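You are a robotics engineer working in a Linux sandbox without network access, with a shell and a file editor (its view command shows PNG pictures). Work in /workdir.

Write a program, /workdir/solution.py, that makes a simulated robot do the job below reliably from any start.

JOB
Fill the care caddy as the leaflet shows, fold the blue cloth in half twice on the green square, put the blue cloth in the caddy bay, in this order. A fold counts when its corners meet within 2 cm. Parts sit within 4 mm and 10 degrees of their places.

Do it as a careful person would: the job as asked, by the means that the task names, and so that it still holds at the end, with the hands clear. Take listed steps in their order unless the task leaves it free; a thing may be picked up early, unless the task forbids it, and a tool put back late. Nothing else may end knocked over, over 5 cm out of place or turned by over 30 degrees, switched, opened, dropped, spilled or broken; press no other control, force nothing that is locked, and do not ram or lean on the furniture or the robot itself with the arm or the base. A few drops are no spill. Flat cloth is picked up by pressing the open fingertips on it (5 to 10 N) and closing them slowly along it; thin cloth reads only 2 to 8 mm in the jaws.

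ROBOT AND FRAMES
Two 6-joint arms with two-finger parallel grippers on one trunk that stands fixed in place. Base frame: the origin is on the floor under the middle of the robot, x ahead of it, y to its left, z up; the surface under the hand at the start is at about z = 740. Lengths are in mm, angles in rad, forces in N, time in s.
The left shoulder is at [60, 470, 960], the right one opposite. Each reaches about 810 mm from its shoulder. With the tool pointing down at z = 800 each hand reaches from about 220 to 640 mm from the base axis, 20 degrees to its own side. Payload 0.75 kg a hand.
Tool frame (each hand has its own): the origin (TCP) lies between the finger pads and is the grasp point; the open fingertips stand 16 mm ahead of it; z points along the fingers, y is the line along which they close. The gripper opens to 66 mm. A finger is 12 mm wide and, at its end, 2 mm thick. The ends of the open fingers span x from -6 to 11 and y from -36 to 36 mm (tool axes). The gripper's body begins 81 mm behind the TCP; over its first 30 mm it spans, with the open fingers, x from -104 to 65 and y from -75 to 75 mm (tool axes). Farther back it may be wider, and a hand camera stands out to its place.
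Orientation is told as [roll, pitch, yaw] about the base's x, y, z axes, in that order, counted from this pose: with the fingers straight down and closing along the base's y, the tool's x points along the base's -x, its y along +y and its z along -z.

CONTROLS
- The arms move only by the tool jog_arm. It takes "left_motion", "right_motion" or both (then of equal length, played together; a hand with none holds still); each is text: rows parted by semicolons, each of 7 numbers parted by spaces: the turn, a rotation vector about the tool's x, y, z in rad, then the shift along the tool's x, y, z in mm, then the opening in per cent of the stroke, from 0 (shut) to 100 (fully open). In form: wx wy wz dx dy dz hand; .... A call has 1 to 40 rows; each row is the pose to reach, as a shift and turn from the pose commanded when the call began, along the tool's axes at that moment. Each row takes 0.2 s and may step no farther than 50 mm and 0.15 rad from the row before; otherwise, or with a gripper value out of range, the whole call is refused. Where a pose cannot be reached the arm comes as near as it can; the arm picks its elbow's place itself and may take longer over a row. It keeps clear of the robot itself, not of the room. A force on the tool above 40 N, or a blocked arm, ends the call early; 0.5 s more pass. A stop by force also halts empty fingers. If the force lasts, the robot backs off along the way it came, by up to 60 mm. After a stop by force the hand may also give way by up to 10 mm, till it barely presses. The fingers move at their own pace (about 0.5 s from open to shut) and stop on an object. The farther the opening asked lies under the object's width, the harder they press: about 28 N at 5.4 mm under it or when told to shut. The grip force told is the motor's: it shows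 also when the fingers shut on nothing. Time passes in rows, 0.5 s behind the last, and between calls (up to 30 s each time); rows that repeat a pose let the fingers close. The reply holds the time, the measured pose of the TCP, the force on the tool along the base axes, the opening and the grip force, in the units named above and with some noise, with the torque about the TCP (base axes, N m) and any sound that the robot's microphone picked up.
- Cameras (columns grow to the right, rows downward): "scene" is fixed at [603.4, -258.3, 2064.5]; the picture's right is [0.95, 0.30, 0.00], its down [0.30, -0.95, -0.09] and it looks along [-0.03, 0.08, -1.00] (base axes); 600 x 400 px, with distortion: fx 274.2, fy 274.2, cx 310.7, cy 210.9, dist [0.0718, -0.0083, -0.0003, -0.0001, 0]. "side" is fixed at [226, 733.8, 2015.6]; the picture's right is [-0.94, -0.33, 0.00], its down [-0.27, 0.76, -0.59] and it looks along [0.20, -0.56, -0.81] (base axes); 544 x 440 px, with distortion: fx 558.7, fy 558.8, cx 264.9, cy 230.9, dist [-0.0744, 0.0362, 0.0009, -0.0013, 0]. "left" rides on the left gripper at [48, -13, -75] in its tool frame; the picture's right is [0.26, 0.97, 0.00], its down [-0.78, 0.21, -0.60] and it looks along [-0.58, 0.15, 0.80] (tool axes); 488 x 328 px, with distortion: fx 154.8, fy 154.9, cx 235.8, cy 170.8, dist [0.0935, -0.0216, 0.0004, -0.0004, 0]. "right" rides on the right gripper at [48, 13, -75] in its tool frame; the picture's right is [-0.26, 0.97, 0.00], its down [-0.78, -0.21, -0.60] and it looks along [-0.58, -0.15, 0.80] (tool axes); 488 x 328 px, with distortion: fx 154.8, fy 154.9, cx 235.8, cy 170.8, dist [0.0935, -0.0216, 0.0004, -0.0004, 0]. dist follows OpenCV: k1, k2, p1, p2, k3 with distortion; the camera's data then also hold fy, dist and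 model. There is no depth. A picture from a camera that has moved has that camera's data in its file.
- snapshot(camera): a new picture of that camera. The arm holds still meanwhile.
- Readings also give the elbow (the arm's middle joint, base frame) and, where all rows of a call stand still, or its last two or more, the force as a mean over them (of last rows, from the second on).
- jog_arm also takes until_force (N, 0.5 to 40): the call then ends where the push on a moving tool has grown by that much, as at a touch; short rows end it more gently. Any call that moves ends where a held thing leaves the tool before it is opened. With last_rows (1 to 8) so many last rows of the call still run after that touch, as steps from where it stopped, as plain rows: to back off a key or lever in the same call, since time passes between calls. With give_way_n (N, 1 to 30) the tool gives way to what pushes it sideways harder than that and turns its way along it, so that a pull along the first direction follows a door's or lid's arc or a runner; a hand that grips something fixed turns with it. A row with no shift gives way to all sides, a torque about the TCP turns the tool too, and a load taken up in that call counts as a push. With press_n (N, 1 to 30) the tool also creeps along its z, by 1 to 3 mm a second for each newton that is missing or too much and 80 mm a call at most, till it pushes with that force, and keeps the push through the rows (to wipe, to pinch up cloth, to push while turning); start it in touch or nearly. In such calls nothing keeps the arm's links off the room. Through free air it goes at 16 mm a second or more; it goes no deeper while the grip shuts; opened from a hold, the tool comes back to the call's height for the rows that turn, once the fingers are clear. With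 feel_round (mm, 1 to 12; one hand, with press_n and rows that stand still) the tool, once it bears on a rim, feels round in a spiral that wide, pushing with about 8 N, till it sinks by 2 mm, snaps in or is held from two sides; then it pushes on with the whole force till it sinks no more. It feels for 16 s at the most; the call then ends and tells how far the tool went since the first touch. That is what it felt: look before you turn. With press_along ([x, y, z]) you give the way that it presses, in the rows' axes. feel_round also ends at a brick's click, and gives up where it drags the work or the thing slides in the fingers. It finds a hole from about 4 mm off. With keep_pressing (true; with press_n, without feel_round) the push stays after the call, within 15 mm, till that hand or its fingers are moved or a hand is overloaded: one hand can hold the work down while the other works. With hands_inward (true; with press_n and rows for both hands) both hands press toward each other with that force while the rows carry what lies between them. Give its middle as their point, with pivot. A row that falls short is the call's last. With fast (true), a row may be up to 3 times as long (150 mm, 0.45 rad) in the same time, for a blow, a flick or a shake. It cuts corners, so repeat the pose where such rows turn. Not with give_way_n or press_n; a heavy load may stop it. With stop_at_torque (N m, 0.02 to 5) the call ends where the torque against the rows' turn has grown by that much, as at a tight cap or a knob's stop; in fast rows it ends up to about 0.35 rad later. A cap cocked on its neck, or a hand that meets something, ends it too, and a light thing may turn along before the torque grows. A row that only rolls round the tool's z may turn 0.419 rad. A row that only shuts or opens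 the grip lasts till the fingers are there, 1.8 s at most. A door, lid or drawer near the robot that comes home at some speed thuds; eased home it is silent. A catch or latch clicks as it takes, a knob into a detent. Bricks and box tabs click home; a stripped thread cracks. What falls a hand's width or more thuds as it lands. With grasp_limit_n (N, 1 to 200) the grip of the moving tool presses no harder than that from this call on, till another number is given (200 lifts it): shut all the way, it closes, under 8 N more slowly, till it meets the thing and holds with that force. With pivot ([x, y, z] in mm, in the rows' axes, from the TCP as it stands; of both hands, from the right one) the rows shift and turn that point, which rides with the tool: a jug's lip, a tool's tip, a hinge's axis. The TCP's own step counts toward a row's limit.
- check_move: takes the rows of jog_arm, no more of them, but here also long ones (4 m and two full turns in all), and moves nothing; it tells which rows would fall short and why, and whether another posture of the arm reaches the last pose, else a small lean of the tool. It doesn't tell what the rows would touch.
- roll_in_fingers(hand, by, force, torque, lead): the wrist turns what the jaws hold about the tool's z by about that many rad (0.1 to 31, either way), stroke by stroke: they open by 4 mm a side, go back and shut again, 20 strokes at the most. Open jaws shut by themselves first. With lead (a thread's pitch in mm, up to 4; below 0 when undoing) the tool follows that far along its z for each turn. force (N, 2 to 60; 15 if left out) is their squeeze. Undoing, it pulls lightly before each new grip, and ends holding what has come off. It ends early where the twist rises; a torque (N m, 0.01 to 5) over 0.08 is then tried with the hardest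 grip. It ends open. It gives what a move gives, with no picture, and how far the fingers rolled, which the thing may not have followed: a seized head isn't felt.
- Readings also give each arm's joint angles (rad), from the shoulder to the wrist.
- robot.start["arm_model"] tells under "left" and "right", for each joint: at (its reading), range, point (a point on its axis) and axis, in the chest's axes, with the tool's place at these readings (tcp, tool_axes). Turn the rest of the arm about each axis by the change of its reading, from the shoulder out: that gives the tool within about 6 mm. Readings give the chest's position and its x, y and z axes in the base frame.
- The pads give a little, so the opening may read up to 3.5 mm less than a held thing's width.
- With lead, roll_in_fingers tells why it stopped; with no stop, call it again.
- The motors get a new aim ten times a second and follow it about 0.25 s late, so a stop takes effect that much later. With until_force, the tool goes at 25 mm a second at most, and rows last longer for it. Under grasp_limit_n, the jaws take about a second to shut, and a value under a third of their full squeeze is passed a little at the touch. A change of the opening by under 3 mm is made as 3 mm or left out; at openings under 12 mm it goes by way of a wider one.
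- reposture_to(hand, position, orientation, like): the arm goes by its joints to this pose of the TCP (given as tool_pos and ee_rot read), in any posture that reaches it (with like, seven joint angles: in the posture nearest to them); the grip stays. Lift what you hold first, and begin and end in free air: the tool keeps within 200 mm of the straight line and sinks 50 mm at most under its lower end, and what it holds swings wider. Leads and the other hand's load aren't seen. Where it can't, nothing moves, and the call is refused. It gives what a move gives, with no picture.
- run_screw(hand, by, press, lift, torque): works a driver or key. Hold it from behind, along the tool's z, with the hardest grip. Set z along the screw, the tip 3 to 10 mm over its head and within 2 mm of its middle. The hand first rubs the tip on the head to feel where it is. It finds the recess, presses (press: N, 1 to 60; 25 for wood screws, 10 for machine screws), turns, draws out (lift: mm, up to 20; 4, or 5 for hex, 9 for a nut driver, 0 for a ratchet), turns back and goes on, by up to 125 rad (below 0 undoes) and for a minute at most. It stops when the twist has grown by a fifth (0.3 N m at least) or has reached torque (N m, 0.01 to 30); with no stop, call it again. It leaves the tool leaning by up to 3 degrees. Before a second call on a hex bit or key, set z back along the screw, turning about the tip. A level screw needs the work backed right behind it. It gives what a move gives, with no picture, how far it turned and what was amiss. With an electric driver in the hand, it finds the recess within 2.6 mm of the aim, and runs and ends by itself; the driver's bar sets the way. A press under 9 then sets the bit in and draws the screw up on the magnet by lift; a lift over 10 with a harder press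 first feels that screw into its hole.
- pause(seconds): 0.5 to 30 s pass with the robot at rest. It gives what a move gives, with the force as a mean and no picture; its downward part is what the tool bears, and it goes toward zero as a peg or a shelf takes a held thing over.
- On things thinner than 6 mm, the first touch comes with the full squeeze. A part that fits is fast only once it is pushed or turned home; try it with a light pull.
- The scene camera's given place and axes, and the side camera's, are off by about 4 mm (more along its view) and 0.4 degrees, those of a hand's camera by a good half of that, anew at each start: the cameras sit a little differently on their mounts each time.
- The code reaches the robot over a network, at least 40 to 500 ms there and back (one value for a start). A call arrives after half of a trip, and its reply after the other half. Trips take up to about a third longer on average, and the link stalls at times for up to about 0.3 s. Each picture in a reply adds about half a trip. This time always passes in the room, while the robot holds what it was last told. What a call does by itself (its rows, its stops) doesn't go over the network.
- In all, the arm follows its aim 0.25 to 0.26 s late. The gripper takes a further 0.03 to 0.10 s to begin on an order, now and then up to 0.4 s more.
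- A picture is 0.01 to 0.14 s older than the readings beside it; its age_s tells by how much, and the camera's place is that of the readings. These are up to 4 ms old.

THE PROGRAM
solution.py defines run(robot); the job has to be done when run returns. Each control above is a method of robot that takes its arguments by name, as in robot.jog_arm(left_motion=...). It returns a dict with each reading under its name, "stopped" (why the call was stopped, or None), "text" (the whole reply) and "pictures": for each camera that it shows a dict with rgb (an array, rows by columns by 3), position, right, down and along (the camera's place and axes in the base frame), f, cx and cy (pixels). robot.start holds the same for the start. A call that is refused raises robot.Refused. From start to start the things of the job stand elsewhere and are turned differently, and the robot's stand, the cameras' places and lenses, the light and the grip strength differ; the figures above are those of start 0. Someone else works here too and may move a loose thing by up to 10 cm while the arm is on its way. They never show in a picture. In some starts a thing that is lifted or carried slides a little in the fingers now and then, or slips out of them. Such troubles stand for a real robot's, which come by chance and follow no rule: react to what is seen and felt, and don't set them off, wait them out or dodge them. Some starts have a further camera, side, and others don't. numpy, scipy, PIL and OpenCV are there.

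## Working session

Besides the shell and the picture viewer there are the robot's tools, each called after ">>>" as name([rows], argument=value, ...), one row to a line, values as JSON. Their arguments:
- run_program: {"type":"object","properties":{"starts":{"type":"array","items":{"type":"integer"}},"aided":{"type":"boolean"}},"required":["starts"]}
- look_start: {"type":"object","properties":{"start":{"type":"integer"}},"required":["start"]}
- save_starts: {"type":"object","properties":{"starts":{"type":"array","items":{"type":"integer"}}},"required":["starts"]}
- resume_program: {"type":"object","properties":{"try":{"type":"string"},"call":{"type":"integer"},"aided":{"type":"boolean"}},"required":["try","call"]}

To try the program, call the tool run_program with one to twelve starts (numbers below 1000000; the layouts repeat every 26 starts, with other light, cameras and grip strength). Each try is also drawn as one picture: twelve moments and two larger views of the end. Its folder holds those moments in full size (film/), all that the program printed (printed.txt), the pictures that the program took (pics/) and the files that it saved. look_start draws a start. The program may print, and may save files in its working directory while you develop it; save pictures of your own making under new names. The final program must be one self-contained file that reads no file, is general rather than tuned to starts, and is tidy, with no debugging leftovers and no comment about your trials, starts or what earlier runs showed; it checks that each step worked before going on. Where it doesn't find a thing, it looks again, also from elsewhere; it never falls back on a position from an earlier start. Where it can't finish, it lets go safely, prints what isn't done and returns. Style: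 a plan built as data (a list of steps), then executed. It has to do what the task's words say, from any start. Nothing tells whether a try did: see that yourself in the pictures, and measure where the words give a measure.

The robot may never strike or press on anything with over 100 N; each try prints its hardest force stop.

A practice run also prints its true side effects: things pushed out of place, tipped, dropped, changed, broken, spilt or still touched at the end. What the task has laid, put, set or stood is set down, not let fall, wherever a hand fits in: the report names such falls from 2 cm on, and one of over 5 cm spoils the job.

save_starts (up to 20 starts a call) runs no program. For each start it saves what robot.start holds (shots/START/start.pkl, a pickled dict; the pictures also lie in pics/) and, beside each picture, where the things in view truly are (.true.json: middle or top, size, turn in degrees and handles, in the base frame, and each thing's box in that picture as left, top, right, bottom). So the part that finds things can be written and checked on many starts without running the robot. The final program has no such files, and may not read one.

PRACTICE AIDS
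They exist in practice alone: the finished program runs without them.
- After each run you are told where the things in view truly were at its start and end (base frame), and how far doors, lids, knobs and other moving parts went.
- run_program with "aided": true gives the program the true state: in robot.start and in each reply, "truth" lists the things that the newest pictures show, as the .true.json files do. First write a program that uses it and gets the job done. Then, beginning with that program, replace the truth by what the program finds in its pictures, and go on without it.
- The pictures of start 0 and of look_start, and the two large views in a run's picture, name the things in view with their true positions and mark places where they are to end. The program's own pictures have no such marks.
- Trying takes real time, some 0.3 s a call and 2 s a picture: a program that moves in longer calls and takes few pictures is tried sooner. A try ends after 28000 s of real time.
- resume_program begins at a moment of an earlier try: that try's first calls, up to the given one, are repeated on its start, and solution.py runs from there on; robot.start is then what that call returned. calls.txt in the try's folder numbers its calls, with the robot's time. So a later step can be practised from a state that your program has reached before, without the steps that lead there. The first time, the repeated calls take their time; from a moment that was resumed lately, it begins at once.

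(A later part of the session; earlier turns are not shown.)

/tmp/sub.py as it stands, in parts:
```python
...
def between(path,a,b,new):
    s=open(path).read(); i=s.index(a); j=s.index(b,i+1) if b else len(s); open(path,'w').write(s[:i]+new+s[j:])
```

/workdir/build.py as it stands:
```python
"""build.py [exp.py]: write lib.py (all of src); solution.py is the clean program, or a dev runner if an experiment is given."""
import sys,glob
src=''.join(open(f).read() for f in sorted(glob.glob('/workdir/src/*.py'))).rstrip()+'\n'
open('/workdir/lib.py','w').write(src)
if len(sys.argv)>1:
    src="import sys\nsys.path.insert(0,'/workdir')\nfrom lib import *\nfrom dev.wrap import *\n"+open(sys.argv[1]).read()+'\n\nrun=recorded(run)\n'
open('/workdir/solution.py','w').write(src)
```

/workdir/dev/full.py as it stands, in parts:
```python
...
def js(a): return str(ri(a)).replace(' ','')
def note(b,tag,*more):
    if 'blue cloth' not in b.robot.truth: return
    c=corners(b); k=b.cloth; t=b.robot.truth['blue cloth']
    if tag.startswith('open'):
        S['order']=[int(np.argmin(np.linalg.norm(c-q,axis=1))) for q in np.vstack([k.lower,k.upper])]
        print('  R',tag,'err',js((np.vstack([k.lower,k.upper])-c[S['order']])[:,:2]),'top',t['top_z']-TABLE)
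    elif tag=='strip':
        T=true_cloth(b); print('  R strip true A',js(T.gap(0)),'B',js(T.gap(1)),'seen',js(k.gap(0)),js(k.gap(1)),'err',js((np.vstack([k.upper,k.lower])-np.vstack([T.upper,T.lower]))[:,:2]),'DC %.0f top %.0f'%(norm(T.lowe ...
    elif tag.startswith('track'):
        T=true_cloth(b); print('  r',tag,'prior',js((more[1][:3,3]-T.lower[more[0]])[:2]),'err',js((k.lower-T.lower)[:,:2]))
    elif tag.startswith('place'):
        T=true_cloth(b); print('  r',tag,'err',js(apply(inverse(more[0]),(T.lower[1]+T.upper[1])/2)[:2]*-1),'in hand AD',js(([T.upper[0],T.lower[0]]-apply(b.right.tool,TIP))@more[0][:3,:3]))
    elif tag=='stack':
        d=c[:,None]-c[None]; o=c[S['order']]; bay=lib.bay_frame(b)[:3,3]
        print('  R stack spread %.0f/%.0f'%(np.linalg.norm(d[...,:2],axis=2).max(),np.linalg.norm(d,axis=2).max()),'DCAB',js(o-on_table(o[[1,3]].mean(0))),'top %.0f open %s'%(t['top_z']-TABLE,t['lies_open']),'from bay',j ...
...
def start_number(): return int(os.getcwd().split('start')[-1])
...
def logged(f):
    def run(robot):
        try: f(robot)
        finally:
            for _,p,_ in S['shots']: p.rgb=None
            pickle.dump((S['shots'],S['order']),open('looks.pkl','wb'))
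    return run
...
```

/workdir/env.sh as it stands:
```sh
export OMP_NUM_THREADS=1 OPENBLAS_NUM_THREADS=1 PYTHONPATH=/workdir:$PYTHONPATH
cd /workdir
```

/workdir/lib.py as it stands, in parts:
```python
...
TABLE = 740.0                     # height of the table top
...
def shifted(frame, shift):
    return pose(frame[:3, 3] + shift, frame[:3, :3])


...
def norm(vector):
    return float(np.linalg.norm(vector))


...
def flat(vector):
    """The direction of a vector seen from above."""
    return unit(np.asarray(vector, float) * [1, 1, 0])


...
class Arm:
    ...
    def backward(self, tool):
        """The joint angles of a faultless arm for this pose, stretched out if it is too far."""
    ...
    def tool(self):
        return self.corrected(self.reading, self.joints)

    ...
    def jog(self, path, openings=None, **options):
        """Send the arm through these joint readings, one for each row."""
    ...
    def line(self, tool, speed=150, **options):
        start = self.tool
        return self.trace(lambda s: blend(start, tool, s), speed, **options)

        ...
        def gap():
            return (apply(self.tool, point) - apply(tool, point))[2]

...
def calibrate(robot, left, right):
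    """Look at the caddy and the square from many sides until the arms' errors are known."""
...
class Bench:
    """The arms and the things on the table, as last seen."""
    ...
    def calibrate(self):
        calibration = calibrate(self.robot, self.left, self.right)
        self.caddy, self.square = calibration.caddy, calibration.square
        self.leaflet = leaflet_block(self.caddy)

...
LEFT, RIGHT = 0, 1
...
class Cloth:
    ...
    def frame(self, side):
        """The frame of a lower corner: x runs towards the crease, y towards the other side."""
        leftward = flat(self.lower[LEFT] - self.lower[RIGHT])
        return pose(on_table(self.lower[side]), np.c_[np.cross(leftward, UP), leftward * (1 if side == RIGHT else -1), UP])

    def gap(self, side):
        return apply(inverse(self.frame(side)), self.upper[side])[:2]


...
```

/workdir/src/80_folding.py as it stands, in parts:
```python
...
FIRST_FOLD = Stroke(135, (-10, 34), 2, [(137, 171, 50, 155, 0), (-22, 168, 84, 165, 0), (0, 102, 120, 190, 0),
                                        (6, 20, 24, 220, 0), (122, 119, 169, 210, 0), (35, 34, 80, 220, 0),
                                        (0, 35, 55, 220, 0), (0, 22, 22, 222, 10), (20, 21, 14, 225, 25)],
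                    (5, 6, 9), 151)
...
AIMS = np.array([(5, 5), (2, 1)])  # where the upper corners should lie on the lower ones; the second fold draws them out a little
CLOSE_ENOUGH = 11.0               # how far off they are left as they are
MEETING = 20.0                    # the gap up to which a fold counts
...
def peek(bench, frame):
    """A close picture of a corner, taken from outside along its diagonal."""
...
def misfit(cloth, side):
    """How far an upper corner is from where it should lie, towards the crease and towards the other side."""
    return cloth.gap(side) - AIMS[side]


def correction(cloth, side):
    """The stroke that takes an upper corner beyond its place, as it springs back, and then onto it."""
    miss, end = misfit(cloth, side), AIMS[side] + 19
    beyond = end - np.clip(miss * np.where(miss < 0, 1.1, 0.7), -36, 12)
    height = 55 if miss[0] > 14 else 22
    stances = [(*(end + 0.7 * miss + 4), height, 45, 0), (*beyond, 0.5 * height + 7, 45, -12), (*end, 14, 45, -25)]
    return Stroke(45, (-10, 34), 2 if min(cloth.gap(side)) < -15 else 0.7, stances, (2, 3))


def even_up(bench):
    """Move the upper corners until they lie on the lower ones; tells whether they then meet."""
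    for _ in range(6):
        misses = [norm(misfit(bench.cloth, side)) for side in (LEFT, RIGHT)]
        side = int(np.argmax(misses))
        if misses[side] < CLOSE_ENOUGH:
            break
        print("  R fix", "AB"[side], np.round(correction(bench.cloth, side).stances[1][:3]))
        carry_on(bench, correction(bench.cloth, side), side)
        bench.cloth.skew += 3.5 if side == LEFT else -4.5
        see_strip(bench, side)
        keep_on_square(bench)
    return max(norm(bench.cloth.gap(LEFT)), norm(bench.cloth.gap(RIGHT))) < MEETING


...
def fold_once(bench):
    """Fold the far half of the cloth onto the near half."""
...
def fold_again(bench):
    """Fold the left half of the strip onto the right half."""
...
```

View /workdir/v/a.png

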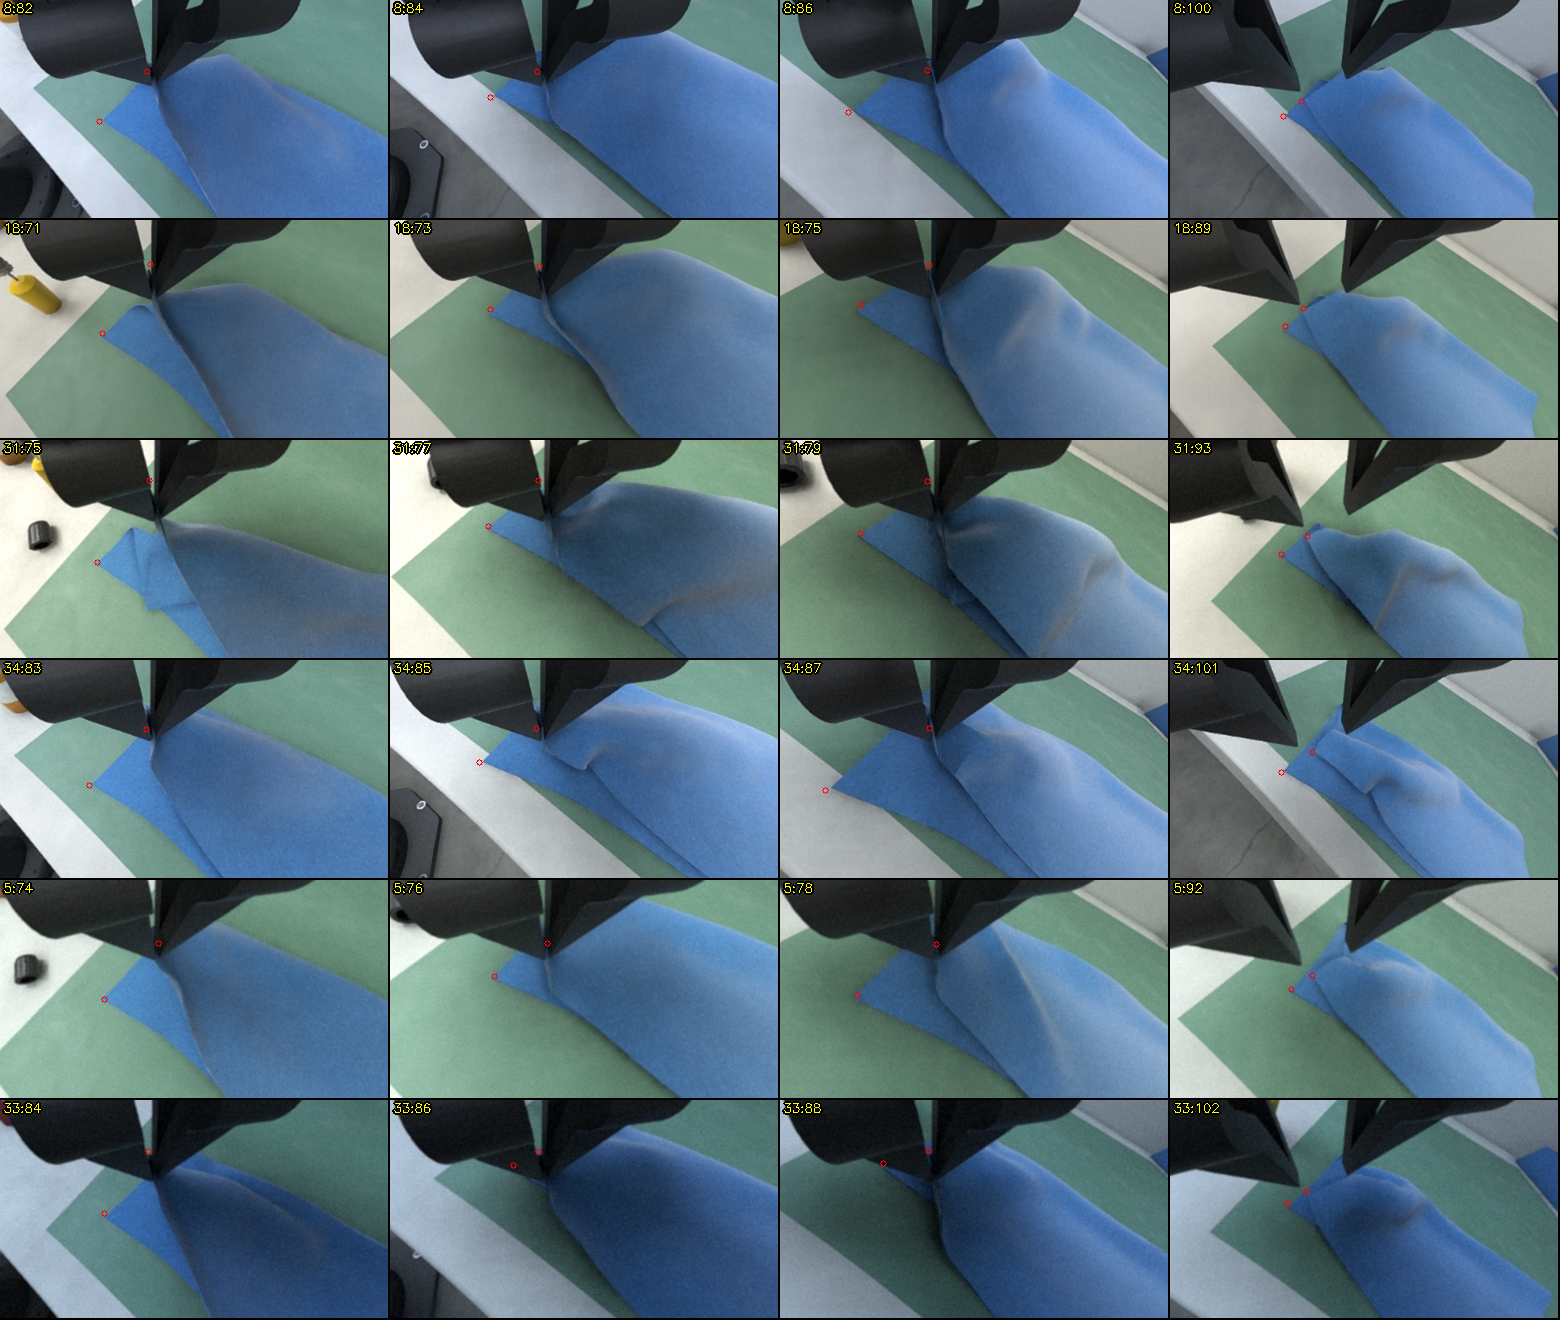

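```bash
cd /workdir && . ./env.sh && grep -h -B1 -A3 "pinch width" runs/100_start{5,8,18,24,27,34,44,50}/full.txt | grep -E "fix|pinch|prior" | cut -c1-70 | paste -sd' ' | sed 's/R fix/\nfix/g' | cut -c1-200; python - <<'E'
from dev.sub import *
sub('dev/full.py',"""'err',js((k.lower-T.lower)[:,:2]))""","""'err',js((k.lower-T.lower)[:,:2]),'gap',js(T.gap(more[0])),'top %.0f'%(t['top_z']-TABLE))""")
between('src/80_folding.py','CLOSE_ENOUGH =','MEETING','CLOSE_ENOUGH = 16.0               # the gap up to which they are left as they are\n')
sub('src/80_folding.py','''        misses = [norm(misfit(bench.cloth, side)) for side in (LEFT, RIGHT)]
''','''        misses = [norm(bench.cloth.gap(side)) for side in (LEFT, RIGHT)]
''')
sub('src/80_folding.py','np.clip(miss * np.where(miss < 0, 1.1, 0.7), -36, 12)','np.clip(miss * np.where(miss < 0, 0.4, 0.7), -15, 12)')
sub('src/80_folding.py','''    bench.cloth.skew += 3.5''','''    bench.cloth.skew += 3.5''')
E
sed -n '/^AIMS/,/^def overview/p' src/80_folding.py
cat > exp/c3.py <<'E'
from dev.full import *
N2=[(-30,168,84,165,0),(-8,102,122,190,0),(-4,20,24,220,0)]
def release1(arm):
    start=arm.tool; out=-flat(start[:3,2]) if start[2,2]>-0.97 else np.zeros(3)
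    arm.jog([arm.backward(shifted(arm.command,out*s)) for s in (4,8,11)],[10,20,28])
    arm.line(shifted(arm.tool,-60*arm.tool[:3,2]),80)
def main(robot):
    CHECKPOINT=lib.CHECKPOINT; b=Bench(robot); b.calibrate(); CHECKPOINT(b,'calibrated')
    v=start_number()//26%4; r=start_number()%26 in (1,7,18); print('  R variant',v,'release',r)
    if r: lib.release=release1
    st=FIRST_FOLD.stances; FIRST_FOLD.looks=(5,6,8,9)
    if v: st[1:4]=N2
    if v==2: st[5:8]=[(40,75,115,210,0),(8,45,65,220,0),(10,26,22,222,10)]
    if v==3: st[5:]=[(35,42,80,220,0),(20,30,42,222,8),(17,21,14,225,25)]; FIRST_FOLD.looks=(5,6,7,8)
    fold_once(b); CHECKPOINT(b,'tidy')
    if max(norm(b.cloth.gap(0)),norm(b.cloth.gap(1)))>30: return
    fold_again(b); peek(b,b.cloth.frame(RIGHT)); CHECKPOINT(b,'two')
run=logged(main)
E
python build.py exp/c3.py
```

```text
   pinch width 1.9   r track 1 prior [-3,-11] err [[0,3],[0,1]]   r track 1 prior [11,-2] err [[1,2],[-1,-2]]   r track 1 prior [28,5] err [[-1,3],[-7,-1]]   
fix A [16. 23. 18.]    pinch width 2.3   r track 1 prior [16,7] err [[0,3],[0,-5]]   r track 1 prior [5,5] err [[-1,2],[-2,-6]]    pinch width 1.6   r track 1 prior [9,-10] err [[-1,2],[-5,5]]   r tra
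fix A [13. 23. 34.]    pinch width 3.0   r track 1 prior [-11,11] err [[-1,-6],[-2,-28]]   r track 0 prior [-19,17] err [[-19,17],[-2,-19]]   
fix B [12. 21. 18.]    pinch width 2.9   r track 0 prior [1,-30] err [[4,1],[1,-30]]   r track 0 prior [-8,-31] err [[4,1],[-8,-31]]   
fix A [12. 23. 34.]    pinch width 2.6   r track 0 prior [11,-5] err [[11,-5],[-1,0]]   r track 0 prior [11,-5] err [[11,-5],[-1,0]]   
fix A [16. 12. 18.]    pinch width 2.6   r track 0 prior [38,-20] err [[38,-20],[9,-19]]   r track 0 prior [38,-20] err [[38,-20],[9,-19]]   
fix A [12. 13. 34.]    pinch width 3.3   r track 0 prior [45,-17] err [[45,-17],[25,-17]]   r track 0 prior [45,-17] err [[45,-17],[25,-17]]   
fix B [44. 15. 18.]    pinch width 0.0    pinch width 2.0   r track 1 prior [-3,-9] err [[1,4],[3,5]]   r track 1 prior [10,-1] err [[1,4],[1,4]]   r track 1 prior [9,3] err [[1,4],[-2,4]]   
fix A [24. 14. 18.]    pinch width 2.2   r track 1 prior [-1,5] err [[0,4],[0,-2]]   r track 0 prior [0,4] err [[0,4],[0,-2]]   
fix A [15. 24. 18.]    pinch width 2.0   r track 0 prior [0,1] err [[0,1],[0,-1]]   r track 0 prior [0,1] err [[0,1],[0,-1]]    pinch width 2.5    pinch width 1.9   r track 0 prior [-14,-26] err [[-14
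fix A [22. 12. 18.]    pinch width 2.3   r track 1 prior [12,-14] err [[1,3],[2,-13]]   r track 0 prior [7,-2] err [[7,-2],[2,-17]]    pinch width 3.1    pinch width 2.3   r track 1 prior [-7,-16] err
fix B [41. 16. 18.]    pinch width 2.9   r track 1 prior [1,-2] err [[3,7],[1,-4]]   r track 0 prior [2,-1] err [[3,7],[2,-1]]   
fix A [42. 12. 18.]    pinch width 2.5   r track 1 prior [1,-15] err [[-1,1],[7,-10]]   r track 0 prior [9,-3] err [[9,-3],[5,-12]]   
fix A [14. 22. 18.]    pinch width 2.3   r track 1 prior [20,-3] err [[-1,2],[0,-7]]   r track 0 prior [10,1] err [[10,1],[-1,-9]]    pinch width 1.9   r track 1 prior [2,-12] err [[-1,3],[3,6]]   r t
fix B [19. 11. 18.]    pinch width 5.3   r track 1 prior [-13,-9] err [[9,20],[-9,0]]   r track 0 prior [-9,0] err [[9,20],[-9,0]]   
fix B [13. 30. 18.]    pinch width 2.9   r track 0 prior [2,-31] err [[-1,5],[2,-31]]   r track 1 prior [-7,-24] err [[-4,21],[-5,1]]   
fix B [42. 40. 18.]    pinch width 2.9   r track 0 prior [-19,-50] err [[3,0],[-19,-50]]   r track 1 prior [-2,-22] err [[-1,16],[-3,3]]   
fix B [38. 39. 18.]    pinch width 3.4   r track 0 prior [-24,-33] err [[2,1],[-24,-33]]   r track 0 prior [-16,-16] err [[2,1],[-16,-16]]   
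fix B [11. 36. 34.]    pinch width 8.3   r track 0 prior [23,-41] err [[-9,-25],[23,-41]]   r track 0 prior [14,-26] err [[-7,-22],[14,-26]]   
fix B [38. 36. 18.]    pinch width 3.1   r track 0 prior [-13,-46] err [[4,-16],[-13,-46]]   r track 1 prior [1,-25] err [[0,2],[-13,0]]    pinch width 3.4    pinch width 1.8   r track 0 prior [-24,-2
fix A [36. 12. 18.]    pinch width 2.4   r track 1 prior [-6,-8] err [[-2,2],[7,-2]]   r track 0 prior [-1,1] err [[-1,1],[7,-3]]   
fix A [12. 22. 34.]    pinch width 2.2   r track 1 prior [7,-8] err [[-1,4],[0,-1]]   r track 0 prior [-1,3] err [[-1,3],[0,-2]]   
fix A [15. 18. 18.]    pinch width 2.0   r track 1 prior [13,-9] err [[-2,3],[-1,-5]]   r track 0 prior [1,-3] err [[1,-3],[1,-11]]    pinch width 3.2    pinch width 1.9   r track 0 prior [-18,-24] er
fix B [23. 12. 18.]    pinch width 1.9   r track 1 prior [1,3] err [[11,19],[-3,0]]   r track 0 prior [-2,-1] err [[11,19],[-2,-1]]
AIMS = np.array([(5, 5), (2, 1)])  # where the upper corners should lie on the lower ones; the second fold draws them out a little
CLOSE_ENOUGH = 16.0               # the gap up to which they are left as they are
MEETING = 20.0                    # the gap up to which a fold counts


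def overview(bench, arm, target, height=TRAVEL + 75):
```

>>> run_program(starts=[105,109,111,112,122,128,131,135,137,138,148,154], aided=true)

```text
start 105: the program ran to its end; ended at 408 s after 177 calls; force stops 0; side effects: none; picture: runs/102_start105/film.png
truly, at the start (base frame, mm): grease tub middle [318.0, 281.0, 764.0], turned 23.0 degrees; oil bottle middle [314.0, 113.0, 785.0], turned -151.0 degrees; red nozzle brush middle [277.0, -146.0, 793.0], turned -61.0 degrees; yellow nozzle brush middle [325.0, -76.0, 793.0], turned -124.0 degrees; purple nozzle brush middle [327.0, 33.0, 793.0], turned -76.0 degrees; grease tub lid middle [275.0, 195.0, 746.0], turned 81.0 degrees; oil bottle cap middle [294.0, -17.0, 749.0], turned 88.0 degrees; blue cloth middle [452.0, -188.0, 741.0], its own corners [[265.0, -106.0, 741.0], [363.0, -365.0, 741.0], [630.0, -271.0, 741.0], [529.0, -8.0, 743.0]], 100% lying open; green square top [527.0, -515.0, 740.0], turned 90.0 degrees; caddy bay top [462.0, 100.0, 744.0], turned 90.0 degrees; care caddy middle [462.0, 155.0, 750.0], turned -90.0 degrees
truly, at the end (base frame, mm): grease tub middle [318.0, 281.0, 764.0], turned 23.0 degrees; oil bottle middle [314.0, 113.0, 785.0], turned -151.0 degrees; red nozzle brush middle [277.0, -146.0, 793.0], turned -61.0 degrees; yellow nozzle brush middle [325.0, -76.0, 793.0], turned -124.0 degrees; purple nozzle brush middle [327.0, 33.0, 793.0], turned -76.0 degrees; grease tub lid middle [275.0, 195.0, 746.0], turned 81.0 degrees; oil bottle cap middle [294.0, -17.0, 749.0], turned 88.0 degrees; blue cloth middle [370.0, -506.0, 749.0], its own corners [[321.0, -557.0, 778.0], [300.0, -563.0, 741.0], [330.0, -548.0, 742.0], [317.0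, -558.0, 769.0]], 27% lying open; green square top [527.0, -515.0, 740.0], turned 90.0 degrees; caddy bay top [462.0, 100.0, 744.0], turned 90.0 degrees; seal tin middle [422.0, 718.0, 750.0], turned -78.0 degrees; fuse carton middle [512.0, 713.0, 750.0], turned -96.0 degrees; care caddy middle [462.0, 155.0, 750.0], turned -90.0 degrees; folded orange t-shirt middle [448.0, -979.0, 749.0], turned -91.0 degrees; folded orange t-shirt middle [431.0, -984.0, 769.0], turned -89.0 degrees
truly, parts that move: white spares box right front ear turns from 90 (shut) to 0 (open) degrees: -0 at the start, -0 to -0 on the way, -0 at the end

start 109: the program ran to its end; ended at 404 s after 168 calls; force stops 0; side effects: none; picture: runs/102_start109/film.png
truly, at the start (base frame, mm): grease tub middle [310.0, 216.0, 764.0], turned 100.0 degrees; oil bottle middle [394.0, -87.0, 785.0], turned 147.0 degrees; red nozzle brush middle [308.0, -87.0, 793.0], turned -75.0 degrees; yellow nozzle brush middle [391.0, -194.0, 793.0], turned -64.0 degrees; purple nozzle brush middle [361.0, 33.0, 793.0], turned -57.0 degrees; grease tub lid middle [294.0, 75.0, 746.0], turned 90.0 degrees; oil bottle cap middle [338.0, -228.0, 749.0], turned 133.0 degrees; blue cloth middle [576.0, -182.0, 741.0], its own corners [[425.0, -46.0, 751.0], [438.0, -324.0, 741.0], [720.0, -314.0, 741.0], [704.0, -33.0, 743.0]], 100% lying open; green square top [577.0, -565.0, 740.0], turned 90.0 degrees; caddy bay top [512.0, 50.0, 744.0], turned 90.0 degrees; care caddy middle [512.0, 105.0, 750.0], turned -90.0 degrees
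truly, at the end (base frame, mm): grease tub middle [310.0, 216.0, 764.0], turned 100.0 degrees; oil bottle middle [394.0, -87.0, 785.0], turned 147.0 degrees; red nozzle brush middle [308.0, -87.0, 793.0], turned -75.0 degrees; yellow nozzle brush middle [391.0, -194.0, 793.0], turned -64.0 degrees; purple nozzle brush middle [361.0, 33.0, 793.0], turned -57.0 degrees; grease tub lid middle [294.0, 75.0, 746.0], turned 90.0 degrees; oil bottle cap middle [338.0, -228.0, 749.0], turned 133.0 degrees; blue cloth middle [387.0, -484.0, 749.0], its own corners [[322.0, -517.0, 751.0], [318.0, -521.0, 741.0], [315.0, -527.0, 741.0], [305.0, -521.0, 757.0]], 30% lying open; green square top [577.0, -565.0, 740.0], turned 90.0 degrees; caddy bay top [512.0, 50.0, 744.0], turned 90.0 degrees; fuse carton middle [562.0, 663.0, 750.0], turned -96.0 degrees; care caddy middle [512.0, 105.0, 750.0], turned -90.0 degrees; filter cartridge middle [652.0, 668.0, 750.0], turned -90.0 degrees
truly, parts that move: white spares box right front ear turns from 90 (shut) to 0 (open) degrees: -0 at the start, -0 to -0 on the way, -0 at the end

start 111: the program ran to its end; ended at 171 s after 65 calls; force stops 0; side effects: none; picture: runs/102_start111/film.png
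truly, at the start (base frame, mm): grease tub middle [356.0, 228.0, 764.0], turned 39.0 degrees; oil bottle middle [407.0, 60.0, 785.0], turned 23.0 degrees; red nozzle brush middle [392.0, -102.0, 793.0], turned -92.0 degrees; yellow nozzle brush middle [427.0, -226.0, 793.0], turned -94.0 degrees; purple nozzle brush middle [388.0, -36.0, 793.0], turned -79.0 degrees; grease tub lid middle [385.0, 130.0, 746.0], turned -162.0 degrees; oil bottle cap middle [409.0, -152.0, 749.0], turned 113.0 degrees; blue cloth middle [618.0, -195.0, 741.0], its own corners [[468.0, -53.0, 741.0], [476.0, -334.0, 741.0], [759.0, -332.0, 741.0], [752.0, -51.0, 743.0]], 100% lying open; green square top [627.0, -565.0, 740.0], turned 90.0 degrees; caddy bay top [562.0, 50.0, 744.0], turned 90.0 degrees; care caddy middle [562.0, 105.0, 750.0], turned -90.0 degrees
truly, at the end (base frame, mm): grease tub middle [356.0, 228.0, 764.0], turned 39.0 degrees; oil bottle middle [407.0, 60.0, 785.0], turned 23.0 degrees; red nozzle brush middle [392.0, -102.0, 793.0], turned -92.0 degrees; yellow nozzle brush middle [427.0, -226.0, 793.0], turned -94.0 degrees; purple nozzle brush middle [388.0, -36.0, 793.0], turned -79.0 degrees; grease tub lid middle [385.0, 130.0, 746.0], turned -162.0 degrees; oil bottle cap middle [409.0, -152.0, 749.0], turned 113.0 degrees; blue cloth middle [493.0, -469.0, 741.0], its own corners [[347.0, -324.0, 741.0], [347.0, -604.0, 741.0], [630.0, -610.0, 741.0], [630.0, -329.0, 743.0]], 100% lying open; green square top [627.0, -565.0, 740.0], turned 90.0 degrees; caddy bay top [562.0, 50.0, 744.0], turned 90.0 degrees; seal tin middle [522.0, 667.0, 750.0], turned -78.0 degrees; fuse carton middle [612.0, 663.0, 750.0], turned -96.0 degrees; white spares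 box right front ear middle [530.0, 770.0, 741.0], turned to -0.0 degrees (shut 90.0, open 0.0)
truly, parts that move: white spares box right front ear turns from 90 (shut) to 0 (open) degrees: -0 at the start, -0 to -0 on the way, -0 at the end
Traceback (most recent call last):
  File "/workdir/dev/wrap.py", line 35, in g
  File "/workdir/dev/full.py", line 44, in run
  File "solution.py", line 19, in main
  File "/workdir/lib.py", line 1981, in fold_once
  File "/workdir/lib.py", line 1910, in carry_on
  File "/workdir/lib.py", line 1776, in carry_corner
  File "/workdir/lib.py", line 1729, in hover
  File "/workdir/lib.py", line 1330, in travel
lib.Trouble: the right arm was stopped: out of reach

start 112: the program ran to its end; ended at 308 s after 139 calls; force stops 0; side effects: none; picture: runs/102_start112/film.png
truly, at the start (base frame, mm): grease tub middle [379.0, 282.0, 764.0], turned 115.0 degrees; oil bottle middle [372.0, -158.0, 785.0], turned 141.0 degrees; red nozzle brush middle [346.0, 0.0, 793.0], turned -84.0 degrees; yellow nozzle brush middle [412.0, -78.0, 793.0], turned -108.0 degrees; purple nozzle brush middle [459.0, -55.0, 793.0], turned -61.0 degrees; grease tub lid middle [375.0, 120.0, 746.0], turned 73.0 degrees; oil bottle cap middle [383.0, 200.0, 749.0], turned 123.0 degrees; blue cloth middle [621.0, -150.0, 741.0], its own corners [[481.0, 1.0, 741.0], [470.0, -280.0, 741.0], [753.0, -296.0, 741.0], [764.0, -15.0, 743.0]], 100% lying open; green square top [627.0, -515.0, 740.0], turned 90.0 degrees; caddy bay top [562.0, 100.0, 744.0], turned 90.0 degrees; care caddy middle [562.0, 155.0, 750.0], turned -90.0 degrees
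truly, at the end (base frame, mm): grease tub middle [379.0, 282.0, 764.0], turned 115.0 degrees; oil bottle middle [372.0, -158.0, 785.0], turned 141.0 degrees; red nozzle brush middle [346.0, 0.0, 793.0], turned -84.0 degrees; yellow nozzle brush middle [412.0, -78.0, 793.0], turned -108.0 degrees; purple nozzle brush middle [459.0, -55.0, 793.0], turned -61.0 degrees; grease tub lid middle [375.0, 120.0, 746.0], turned 73.0 degrees; oil bottle cap middle [383.0, 200.0, 749.0], turned 123.0 degrees; blue cloth middle [462.0, -515.0, 746.0], its own corners [[411.0, -585.0, 749.0], [413.0, -586.0, 741.0], [417.0, -585.0, 743.0], [411.0, -590.0, 756.0]], 28% lying open; green square top [627.0, -515.0, 740.0], turned 90.0 degrees; caddy bay top [562.0, 100.0, 744.0], turned 90.0 degrees; folded orange t-shirt middle [548.0, -979.0, 749.0], turned -91.0 degrees; folded orange t-shirt middle [531.0, -984.0, 769.0], turned -89.0 degrees; seal tin middle [522.0, 717.0, 750.0], turned -78.0 degrees; care caddy middle [562.0, 155.0, 750.0], turned -90.0 degrees

start 122: the program ran to its end; ended at 282 s after 119 calls; force stops 0; side effects: none; picture: runs/102_start122/film.png
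truly, at the start (base frame, mm): grease tub middle [316.0, 222.0, 764.0], turned -99.0 degrees; oil bottle middle [379.0, -41.0, 785.0], turned 152.0 degrees; red nozzle brush middle [286.0, -123.0, 793.0], turned -121.0 degrees; yellow nozzle brush middle [343.0, -230.0, 793.0], turned -63.0 degrees; purple nozzle brush middle [282.0, -62.0, 793.0], turned -103.0 degrees; grease tub lid middle [363.0, 36.0, 746.0], turned 99.0 degrees; oil bottle cap middle [374.0, 186.0, 749.0], turned 131.0 degrees; blue cloth middle [495.0, -223.0, 741.0], its own corners [[364.0, -64.0, 741.0], [336.0, -344.0, 741.0], [618.0, -376.0, 741.0], [645.0, -97.0, 743.0]], 100% lying open; green square top [577.0, -565.0, 740.0], turned 90.0 degrees; caddy bay top [512.0, 50.0, 744.0], turned 90.0 degrees; care caddy middle [512.0, 105.0, 750.0], turned -90.0 degrees
truly, at the end (base frame, mm): grease tub middle [316.0, 222.0, 764.0], turned -99.0 degrees; oil bottle middle [379.0, -41.0, 785.0], turned 152.0 degrees; red nozzle brush middle [286.0, -123.0, 793.0], turned -121.0 degrees; yellow nozzle brush middle [343.0, -230.0, 793.0], turned -63.0 degrees; purple nozzle brush middle [282.0, -62.0, 793.0], turned -103.0 degrees; grease tub lid middle [363.0, 36.0, 746.0], turned 99.0 degrees; oil bottle cap middle [374.0, 186.0, 749.0], turned 131.0 degrees; blue cloth middle [394.0, -523.0, 746.0], its own corners [[346.0, -588.0, 763.0], [339.0, -593.0, 741.0], [344.0, -595.0, 743.0], [344.0, -586.0, 760.0]], 28% lying open; green square top [577.0, -565.0, 740.0], turned 90.0 degrees; caddy bay top [512.0, 50.0, 744.0], turned 90.0 degrees; seal tin middle [472.0, 667.0, 750.0], turned -78.0 degrees; fuse carton middle [562.0, 663.0, 750.0], turned -96.0 degrees; white spares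 box right front ear middle [480.0, 770.0, 741.0], turned to -0.0 degrees (shut 90.0, open 0.0); folded orange t-shirt middle [498.0, -1029.0, 749.0], turned -91.0 degrees; folded orange t-shirt middle [481.0, -1034.0, 769.0], turned -89.0 degrees; filter cartridge middle [652.0, 668.0, 750.0], turned -90.0 degrees
truly, parts that move: white spares box right front ear turns from 90 (shut) to 0 (open) degrees: -0 at the start, -0 to -0 on the way, -0 at the end

start 128: the program ran to its end; ended at 196 s after 77 calls; force stops 0; side effects: none; picture: runs/102_start128/film.png
truly, at the start (base frame, mm): grease tub middle [373.0, 199.0, 764.0], turned 75.0 degrees; oil bottle middle [365.0, 24.0, 785.0], turned -178.0 degrees; red nozzle brush middle [331.0, -69.0, 793.0], turned -57.0 degrees; yellow nozzle brush middle [345.0, -159.0, 793.0], turned -97.0 degrees; purple nozzle brush middle [284.0, -88.0, 793.0], turned -58.0 degrees; grease tub lid middle [318.0, 100.0, 746.0], turned 104.0 degrees; oil bottle cap middle [329.0, -208.0, 749.0], turned 140.0 degrees; blue cloth middle [506.0, -219.0, 741.0], its own corners [[357.0, -76.0, 741.0], [363.0, -357.0, 741.0], [646.0, -356.0, 741.0], [641.0, -76.0, 743.0]], 100% lying open; green square top [577.0, -565.0, 740.0], turned 90.0 degrees; caddy bay top [512.0, 50.0, 744.0], turned 90.0 degrees; care caddy middle [512.0, 105.0, 750.0], turned -90.0 degrees; caddy leaflet middle [747.0, 32.0, 873.0], turned -91.0 degrees
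truly, at the end (base frame, mm): grease tub middle [373.0, 199.0, 764.0], turned 75.0 degrees; oil bottle middle [365.0, 24.0, 785.0], turned -178.0 degrees; red nozzle brush middle [331.0, -69.0, 793.0], turned -57.0 degrees; yellow nozzle brush middle [345.0, -159.0, 793.0], turned -97.0 degrees; purple nozzle brush middle [284.0, -88.0, 793.0], turned -58.0 degrees; grease tub lid middle [318.0, 100.0, 746.0], turned 104.0 degrees; oil bottle cap middle [329.0, -208.0, 749.0], turned 117.0 degrees; blue cloth middle [362.0, -426.0, 745.0], its own corners [[253.0, -308.0, 741.0], [345.0, -575.0, 741.0], [333.0, -561.0, 742.0], [291.0, -296.0, 741.0]], 46% lying open; green square top [577.0, -565.0, 740.0], turned 90.0 degrees; caddy bay top [512.0, 50.0, 744.0], turned 90.0 degrees; seal tin middle [472.0, 668.0, 750.0], turned -78.0 degrees; fuse carton middle [562.0, 663.0, 750.0], turned -96.0 degrees; filter cartridge middle [652.0, 668.0, 750.0], turned -90.0 degrees; care caddy middle [512.0, 105.0, 750.0], turned -90.0 degrees
truly, parts that move: white spares box right front ear turns from 90 (shut) to 0 (open) degrees: -0 at the start, -0 to -0 on the way, -0 at the end
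Traceback (most recent call last):
  File "/workdir/dev/wrap.py", line 35, in g
  File "/workdir/dev/full.py", line 44, in run
  File "solution.py", line 19, in main
  File "/workdir/lib.py", line 1985, in fold_once
  File "/workdir/lib.py", line 1919, in see_strip
  File "/workdir/lib.py", line 1850, in peek
  File "/workdir/lib.py", line 1729, in hover
  File "/workdir/lib.py", line 1330, in travel
lib.Trouble: the right arm was stopped: out of reach

start 131: the program ran to its end; ended at 330 s after 139 calls; force stops 0; side effects: none; picture: runs/102_start131/film.png
truly, at the start (base frame, mm): grease tub middle [318.0, 280.0, 764.0], turned 23.0 degrees; oil bottle middle [314.0, 113.0, 785.0], turned -151.0 degrees; red nozzle brush middle [277.0, -146.0, 793.0], turned -61.0 degrees; yellow nozzle brush middle [325.0, -76.0, 793.0], turned -124.0 degrees; purple nozzle brush middle [327.0, 33.0, 793.0], turned -76.0 degrees; grease tub lid middle [275.0, 195.0, 746.0], turned 81.0 degrees; oil bottle cap middle [294.0, -17.0, 749.0], turned 88.0 degrees; blue cloth middle [452.0, -188.0, 741.0], its own corners [[265.0, -106.0, 741.0], [363.0, -365.0, 741.0], [630.0, -271.0, 741.0], [529.0, -8.0, 743.0]], 100% lying open; green square top [527.0, -515.0, 740.0], turned 90.0 degrees; caddy bay top [462.0, 100.0, 744.0], turned 90.0 degrees; care caddy middle [462.0, 155.0, 750.0], turned -90.0 degrees
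truly, at the end (base frame, mm): grease tub middle [318.0, 280.0, 764.0], turned 23.0 degrees; oil bottle middle [314.0, 113.0, 785.0], turned -151.0 degrees; red nozzle brush middle [277.0, -146.0, 793.0], turned -61.0 degrees; yellow nozzle brush middle [325.0, -76.0, 793.0], turned -124.0 degrees; purple nozzle brush middle [327.0, 33.0, 793.0], turned -76.0 degrees; grease tub lid middle [275.0, 195.0, 746.0], turned 81.0 degrees; oil bottle cap middle [294.0, -17.0, 749.0], turned 88.0 degrees; blue cloth middle [384.0, -530.0, 750.0], its own corners [[324.0, -583.0, 749.0], [326.0, -589.0, 741.0], [323.0, -580.0, 743.0], [321.0, -591.0, 759.0]], 27% lying open; green square top [527.0, -515.0, 740.0], turned 90.0 degrees; caddy bay top [462.0, 100.0, 744.0], turned 90.0 degrees; seal tin middle [422.0, 717.0, 750.0], turned -78.0 degrees; folded orange t-shirt middle [448.0, -979.0, 749.0], turned -91.0 degrees; folded orange t-shirt middle [431.0, -984.0, 769.0], turned -89.0 degrees; fuse carton middle [512.0, 713.0, 750.0], turned -96.0 degrees; care caddy middle [462.0, 155.0, 750.0], turned -90.0 degrees; filter cartridge middle [602.0, 718.0, 750.0], turned -90.0 degrees
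truly, parts that move: white spares box right front ear turns from 90 (shut) to 0 (open) degrees: -0 at the start, -0 to -0 on the way, -0 at the end

start 135: the program ran to its end; ended at 488 s after 193 calls; force stops 0; side effects: none; picture: runs/102_start135/film.png
truly, at the start (base frame, mm): grease tub middle [309.0, 216.0, 764.0], turned 100.0 degrees; oil bottle middle [394.0, -87.0, 785.0], turned 147.0 degrees; red nozzle brush middle [308.0, -86.0, 793.0], turned -75.0 degrees; yellow nozzle brush middle [391.0, -194.0, 793.0], turned -64.0 degrees; purple nozzle brush middle [361.0, 33.0, 793.0], turned -57.0 degrees; grease tub lid middle [294.0, 75.0, 746.0], turned 90.0 degrees; oil bottle cap middle [338.0, -228.0, 749.0], turned 133.0 degrees; blue cloth middle [576.0, -181.0, 741.0], its own corners [[425.0, -46.0, 751.0], [438.0, -324.0, 741.0], [721.0, -313.0, 741.0], [704.0, -33.0, 743.0]], 100% lying open; green square top [577.0, -565.0, 740.0], turned 90.0 degrees; caddy bay top [512.0, 50.0, 744.0], turned 90.0 degrees; care caddy middle [512.0, 105.0, 750.0], turned -90.0 degrees
truly, at the end (base frame, mm): grease tub middle [309.0, 216.0, 764.0], turned 100.0 degrees; oil bottle middle [394.0, -87.0, 785.0], turned 147.0 degrees; red nozzle brush middle [308.0, -86.0, 793.0], turned -75.0 degrees; yellow nozzle brush middle [391.0, -194.0, 793.0], turned -64.0 degrees; purple nozzle brush middle [361.0, 33.0, 793.0], turned -57.0 degrees; grease tub lid middle [294.0, 75.0, 746.0], turned 90.0 degrees; oil bottle cap middle [338.0, -228.0, 749.0], turned 133.0 degrees; blue cloth middle [333.0, -446.0, 750.0], its own corners [[291.0, -419.0, 749.0], [266.0, -470.0, 741.0], [258.0, -458.0, 742.0], [290.0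, -487.0, 771.0]], 26% lying open; green square top [577.0, -565.0, 740.0], turned 90.0 degrees; caddy bay top [512.0, 50.0, 744.0], turned 90.0 degrees; care caddy middle [512.0, 105.0, 750.0], turned -90.0 degrees
truly, parts that move: white spares box right front ear turns from 90 (shut) to 0 (open) degrees: -0 at the start, -0 to -0 on the way, -0 at the end

start 137: the program ran to its end; ended at 254 s after 107 calls; force stops 0; side effects: none; picture: runs/102_start137/film.png
truly, at the start (base frame, mm): grease tub middle [356.0, 228.0, 764.0], turned 39.0 degrees; oil bottle middle [407.0, 60.0, 785.0], turned 23.0 degrees; red nozzle brush middle [392.0, -102.0, 793.0], turned -92.0 degrees; yellow nozzle brush middle [427.0, -226.0, 793.0], turned -94.0 degrees; purple nozzle brush middle [388.0, -36.0, 793.0], turned -79.0 degrees; grease tub lid middle [385.0, 130.0, 746.0], turned -162.0 degrees; oil bottle cap middle [409.0, -152.0, 749.0], turned 113.0 degrees; blue cloth middle [618.0, -195.0, 741.0], its own corners [[468.0, -53.0, 741.0], [476.0, -334.0, 741.0], [759.0, -332.0, 741.0], [752.0, -51.0, 743.0]], 100% lying open; green square top [627.0, -565.0, 740.0], turned 90.0 degrees; caddy bay top [562.0, 50.0, 744.0], turned 90.0 degrees; care caddy middle [562.0, 105.0, 750.0], turned -90.0 degrees
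truly, at the end (base frame, mm): grease tub middle [356.0, 228.0, 764.0], turned 39.0 degrees; oil bottle middle [407.0, 60.0, 785.0], turned 23.0 degrees; red nozzle brush middle [392.0, -102.0, 793.0], turned -92.0 degrees; yellow nozzle brush middle [427.0, -226.0, 793.0], turned -94.0 degrees; purple nozzle brush middle [388.0, -36.0, 793.0], turned -79.0 degrees; grease tub lid middle [385.0, 130.0, 746.0], turned -162.0 degrees; oil bottle cap middle [409.0, -152.0, 749.0], turned 113.0 degrees; blue cloth middle [406.0, -526.0, 749.0], its own corners [[335.0, -575.0, 746.0], [343.0, -580.0, 741.0], [341.0, -578.0, 742.0], [335.0, -579.0, 756.0]], 27% lying open; green square top [627.0, -565.0, 740.0], turned 90.0 degrees; caddy bay top [562.0, 50.0, 744.0], turned 90.0 degrees; seal tin middle [522.0, 667.0, 750.0], turned -78.0 degrees; fuse carton middle [612.0, 663.0, 750.0], turned -96.0 degrees; white spares box right front ear middle [530.0, 770.0, 741.0], turned to -0.0 degrees (shut 90.0, open 0.0)
truly, parts that move: white spares box right front ear turns from 90 (shut) to 0 (open) degrees: -0 at the start, -0 to -0 on the way, -0 at the end

start 138: the program ran to its end; ended at 285 s after 122 calls; force stops 0; side effects: none; picture: runs/102_start138/film.png
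truly, at the start (base frame, mm): grease tub middle [379.0, 282.0, 764.0], turned 115.0 degrees; oil bottle middle [372.0, -158.0, 785.0], turned 141.0 degrees; red nozzle brush middle [346.0, 0.0, 793.0], turned -84.0 degrees; yellow nozzle brush middle [412.0, -78.0, 793.0], turned -108.0 degrees; purple nozzle brush middle [459.0, -55.0, 793.0], turned -61.0 degrees; grease tub lid middle [375.0, 120.0, 746.0], turned 73.0 degrees; oil bottle cap middle [383.0, 200.0, 749.0], turned 123.0 degrees; blue cloth middle [621.0, -150.0, 741.0], its own corners [[481.0, 1.0, 741.0], [470.0, -280.0, 741.0], [753.0, -296.0, 741.0], [764.0, -15.0, 743.0]], 100% lying open; green square top [627.0, -515.0, 740.0], turned 90.0 degrees; caddy bay top [562.0, 100.0, 744.0], turned 90.0 degrees; care caddy middle [562.0, 155.0, 750.0], turned -90.0 degrees
truly, at the end (base frame, mm): grease tub middle [379.0, 282.0, 764.0], turned 115.0 degrees; oil bottle middle [372.0, -158.0, 785.0], turned 141.0 degrees; red nozzle brush middle [346.0, 0.0, 793.0], turned -84.0 degrees; yellow nozzle brush middle [412.0, -78.0, 793.0], turned -108.0 degrees; purple nozzle brush middle [459.0, -55.0, 793.0], turned -61.0 degrees; grease tub lid middle [375.0, 120.0, 746.0], turned 73.0 degrees; oil bottle cap middle [383.0, 200.0, 749.0], turned 123.0 degrees; blue cloth middle [414.0, -521.0, 748.0], its own corners [[368.0, -578.0, 756.0], [350.0, -581.0, 741.0], [352.0, -582.0, 743.0], [361.0, -583.0, 760.0]], 27% lying open; green square top [627.0, -515.0, 740.0], turned 90.0 degrees; caddy bay top [562.0, 100.0, 744.0], turned 90.0 degrees; seal tin middle [522.0, 717.0, 750.0], turned -78.0 degrees; folded orange t-shirt middle [548.0, -979.0, 749.0], turned -91.0 degrees; folded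 orange t-shirt middle [531.0, -984.0, 769.0], turned -89.0 degrees; care caddy middle [562.0, 155.0, 750.0], turned -90.0 degrees; fuse carton middle [612.0, 713.0, 750.0], turned -96.0 degrees

start 148: the program ran to its end; ended at 360 s after 141 calls; force stops 0; side effects: none; picture: runs/102_start148/film.png
truly, at the start (base frame, mm): grease tub middle [316.0, 223.0, 764.0], turned -99.0 degrees; oil bottle middle [379.0, -41.0, 785.0], turned 152.0 degrees; red nozzle brush middle [287.0, -123.0, 793.0], turned -121.0 degrees; yellow nozzle brush middle [343.0, -230.0, 793.0], turned -63.0 degrees; purple nozzle brush middle [282.0, -62.0, 793.0], turned -103.0 degrees; grease tub lid middle [363.0, 37.0, 746.0], turned 99.0 degrees; oil bottle cap middle [374.0, 186.0, 749.0], turned 131.0 degrees; blue cloth middle [495.0, -223.0, 741.0], its own corners [[364.0, -63.0, 741.0], [336.0, -343.0, 741.0], [618.0, -376.0, 741.0], [645.0, -96.0, 743.0]], 100% lying open; green square top [577.0, -565.0, 740.0], turned 90.0 degrees; caddy bay top [512.0, 50.0, 744.0], turned 90.0 degrees; care caddy middle [512.0, 105.0, 750.0], turned -90.0 degrees
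truly, at the end (base frame, mm): grease tub middle [316.0, 223.0, 764.0], turned -99.0 degrees; oil bottle middle [379.0, -41.0, 785.0], turned 152.0 degrees; red nozzle brush middle [287.0, -123.0, 793.0], turned -121.0 degrees; yellow nozzle brush middle [343.0, -230.0, 793.0], turned -63.0 degrees; purple nozzle brush middle [282.0, -62.0, 793.0], turned -103.0 degrees; grease tub lid middle [363.0, 37.0, 746.0], turned 99.0 degrees; oil bottle cap middle [374.0, 186.0, 749.0], turned 131.0 degrees; blue cloth middle [363.0, -436.0, 744.0], its own corners [[270.0, -314.0, 741.0], [329.0, -573.0, 741.0], [335.0, -577.0, 742.0], [289.0, -317.0, 743.0]], 48% lying open; green square top [577.0, -565.0, 740.0], turned 90.0 degrees; caddy bay top [512.0, 50.0, 744.0], turned 90.0 degrees; seal tin middle [472.0, 668.0, 750.0], turned -78.0 degrees; fuse carton middle [562.0, 663.0, 750.0], turned -96.0 degrees; white spares box right front ear middle [479.0, 771.0, 741.0], turned to -0.0 degrees (shut 90.0, open 0.0); filter cartridge middle [652.0, 668.0, 750.0], turned -90.0 degrees; care caddy middle [512.0, 105.0, 750.0], turned -90.0 degrees
truly, parts that move: white spares box right front ear turns from 90 (shut) to 0 (open) degrees: -0 at the start, -0 to -0 on the way, -0 at the end
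Traceback (most recent call last):
  File "/workdir/dev/wrap.py", line 35, in g
  File "/workdir/dev/full.py", line 44, in run
  File "solution.py", line 19, in main
  File "/workdir/lib.py", line 1987, in fold_once
  File "/workdir/lib.py", line 1951, in even_up
  File "/workdir/lib.py", line 1919, in see_strip
  File "/workdir/lib.py", line 1850, in peek
  File "/workdir/lib.py", line 1729, in hover
  File "/workdir/lib.py", line 1330, in travel
lib.Trouble: the right arm was stopped: out of reach

start 154: the program ran to its end; ended at 294 s after 122 calls; force stops 0; side effects: none; picture: runs/102_start154/film.png
truly, at the start (base frame, mm): grease tub middle [373.0, 199.0, 764.0], turned 75.0 degrees; oil bottle middle [365.0, 24.0, 785.0], turned -178.0 degrees; red nozzle brush middle [331.0, -69.0, 793.0], turned -57.0 degrees; yellow nozzle brush middle [345.0, -159.0, 793.0], turned -97.0 degrees; purple nozzle brush middle [284.0, -88.0, 793.0], turned -58.0 degrees; grease tub lid middle [318.0, 100.0, 746.0], turned 104.0 degrees; oil bottle cap middle [329.0, -208.0, 749.0], turned 140.0 degrees; blue cloth middle [506.0, -219.0, 741.0], its own corners [[357.0, -76.0, 741.0], [363.0, -357.0, 741.0], [646.0, -356.0, 741.0], [641.0, -76.0, 743.0]], 100% lying open; green square top [577.0, -565.0, 740.0], turned 90.0 degrees; caddy bay top [512.0, 50.0, 744.0], turned 90.0 degrees; care caddy middle [512.0, 105.0, 750.0], turned -90.0 degrees
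truly, at the end (base frame, mm): grease tub middle [373.0, 199.0, 764.0], turned 75.0 degrees; oil bottle middle [365.0, 24.0, 785.0], turned -178.0 degrees; red nozzle brush middle [331.0, -69.0, 793.0], turned -57.0 degrees; yellow nozzle brush middle [345.0, -159.0, 793.0], turned -97.0 degrees; purple nozzle brush middle [284.0, -88.0, 793.0], turned -58.0 degrees; grease tub lid middle [318.0, 100.0, 746.0], turned 104.0 degrees; oil bottle cap middle [329.0, -208.0, 749.0], turned 140.0 degrees; blue cloth middle [401.0, -525.0, 746.0], its own corners [[340.0, -577.0, 747.0], [341.0, -584.0, 741.0], [340.0, -581.0, 742.0], [337.0, -579.0, 753.0]], 29% lying open; green square top [577.0, -565.0, 740.0], turned 90.0 degrees; caddy bay top [512.0, 50.0, 744.0], turned 90.0 degrees; folded orange t-shirt middle [498.0, -1029.0, 749.0], turned -91.0 degrees; folded orange t-shirt middle [481.0, -1034.0, 769.0], turned -89.0 degrees; care caddy middle [512.0, 105.0, 750.0], turned -90.0 degrees
truly, parts that move: white spares box right front ear turns from 90 (shut) to 0 (open) degrees: -0 at the start, -0 to -0 on the way, -0 at the end
```

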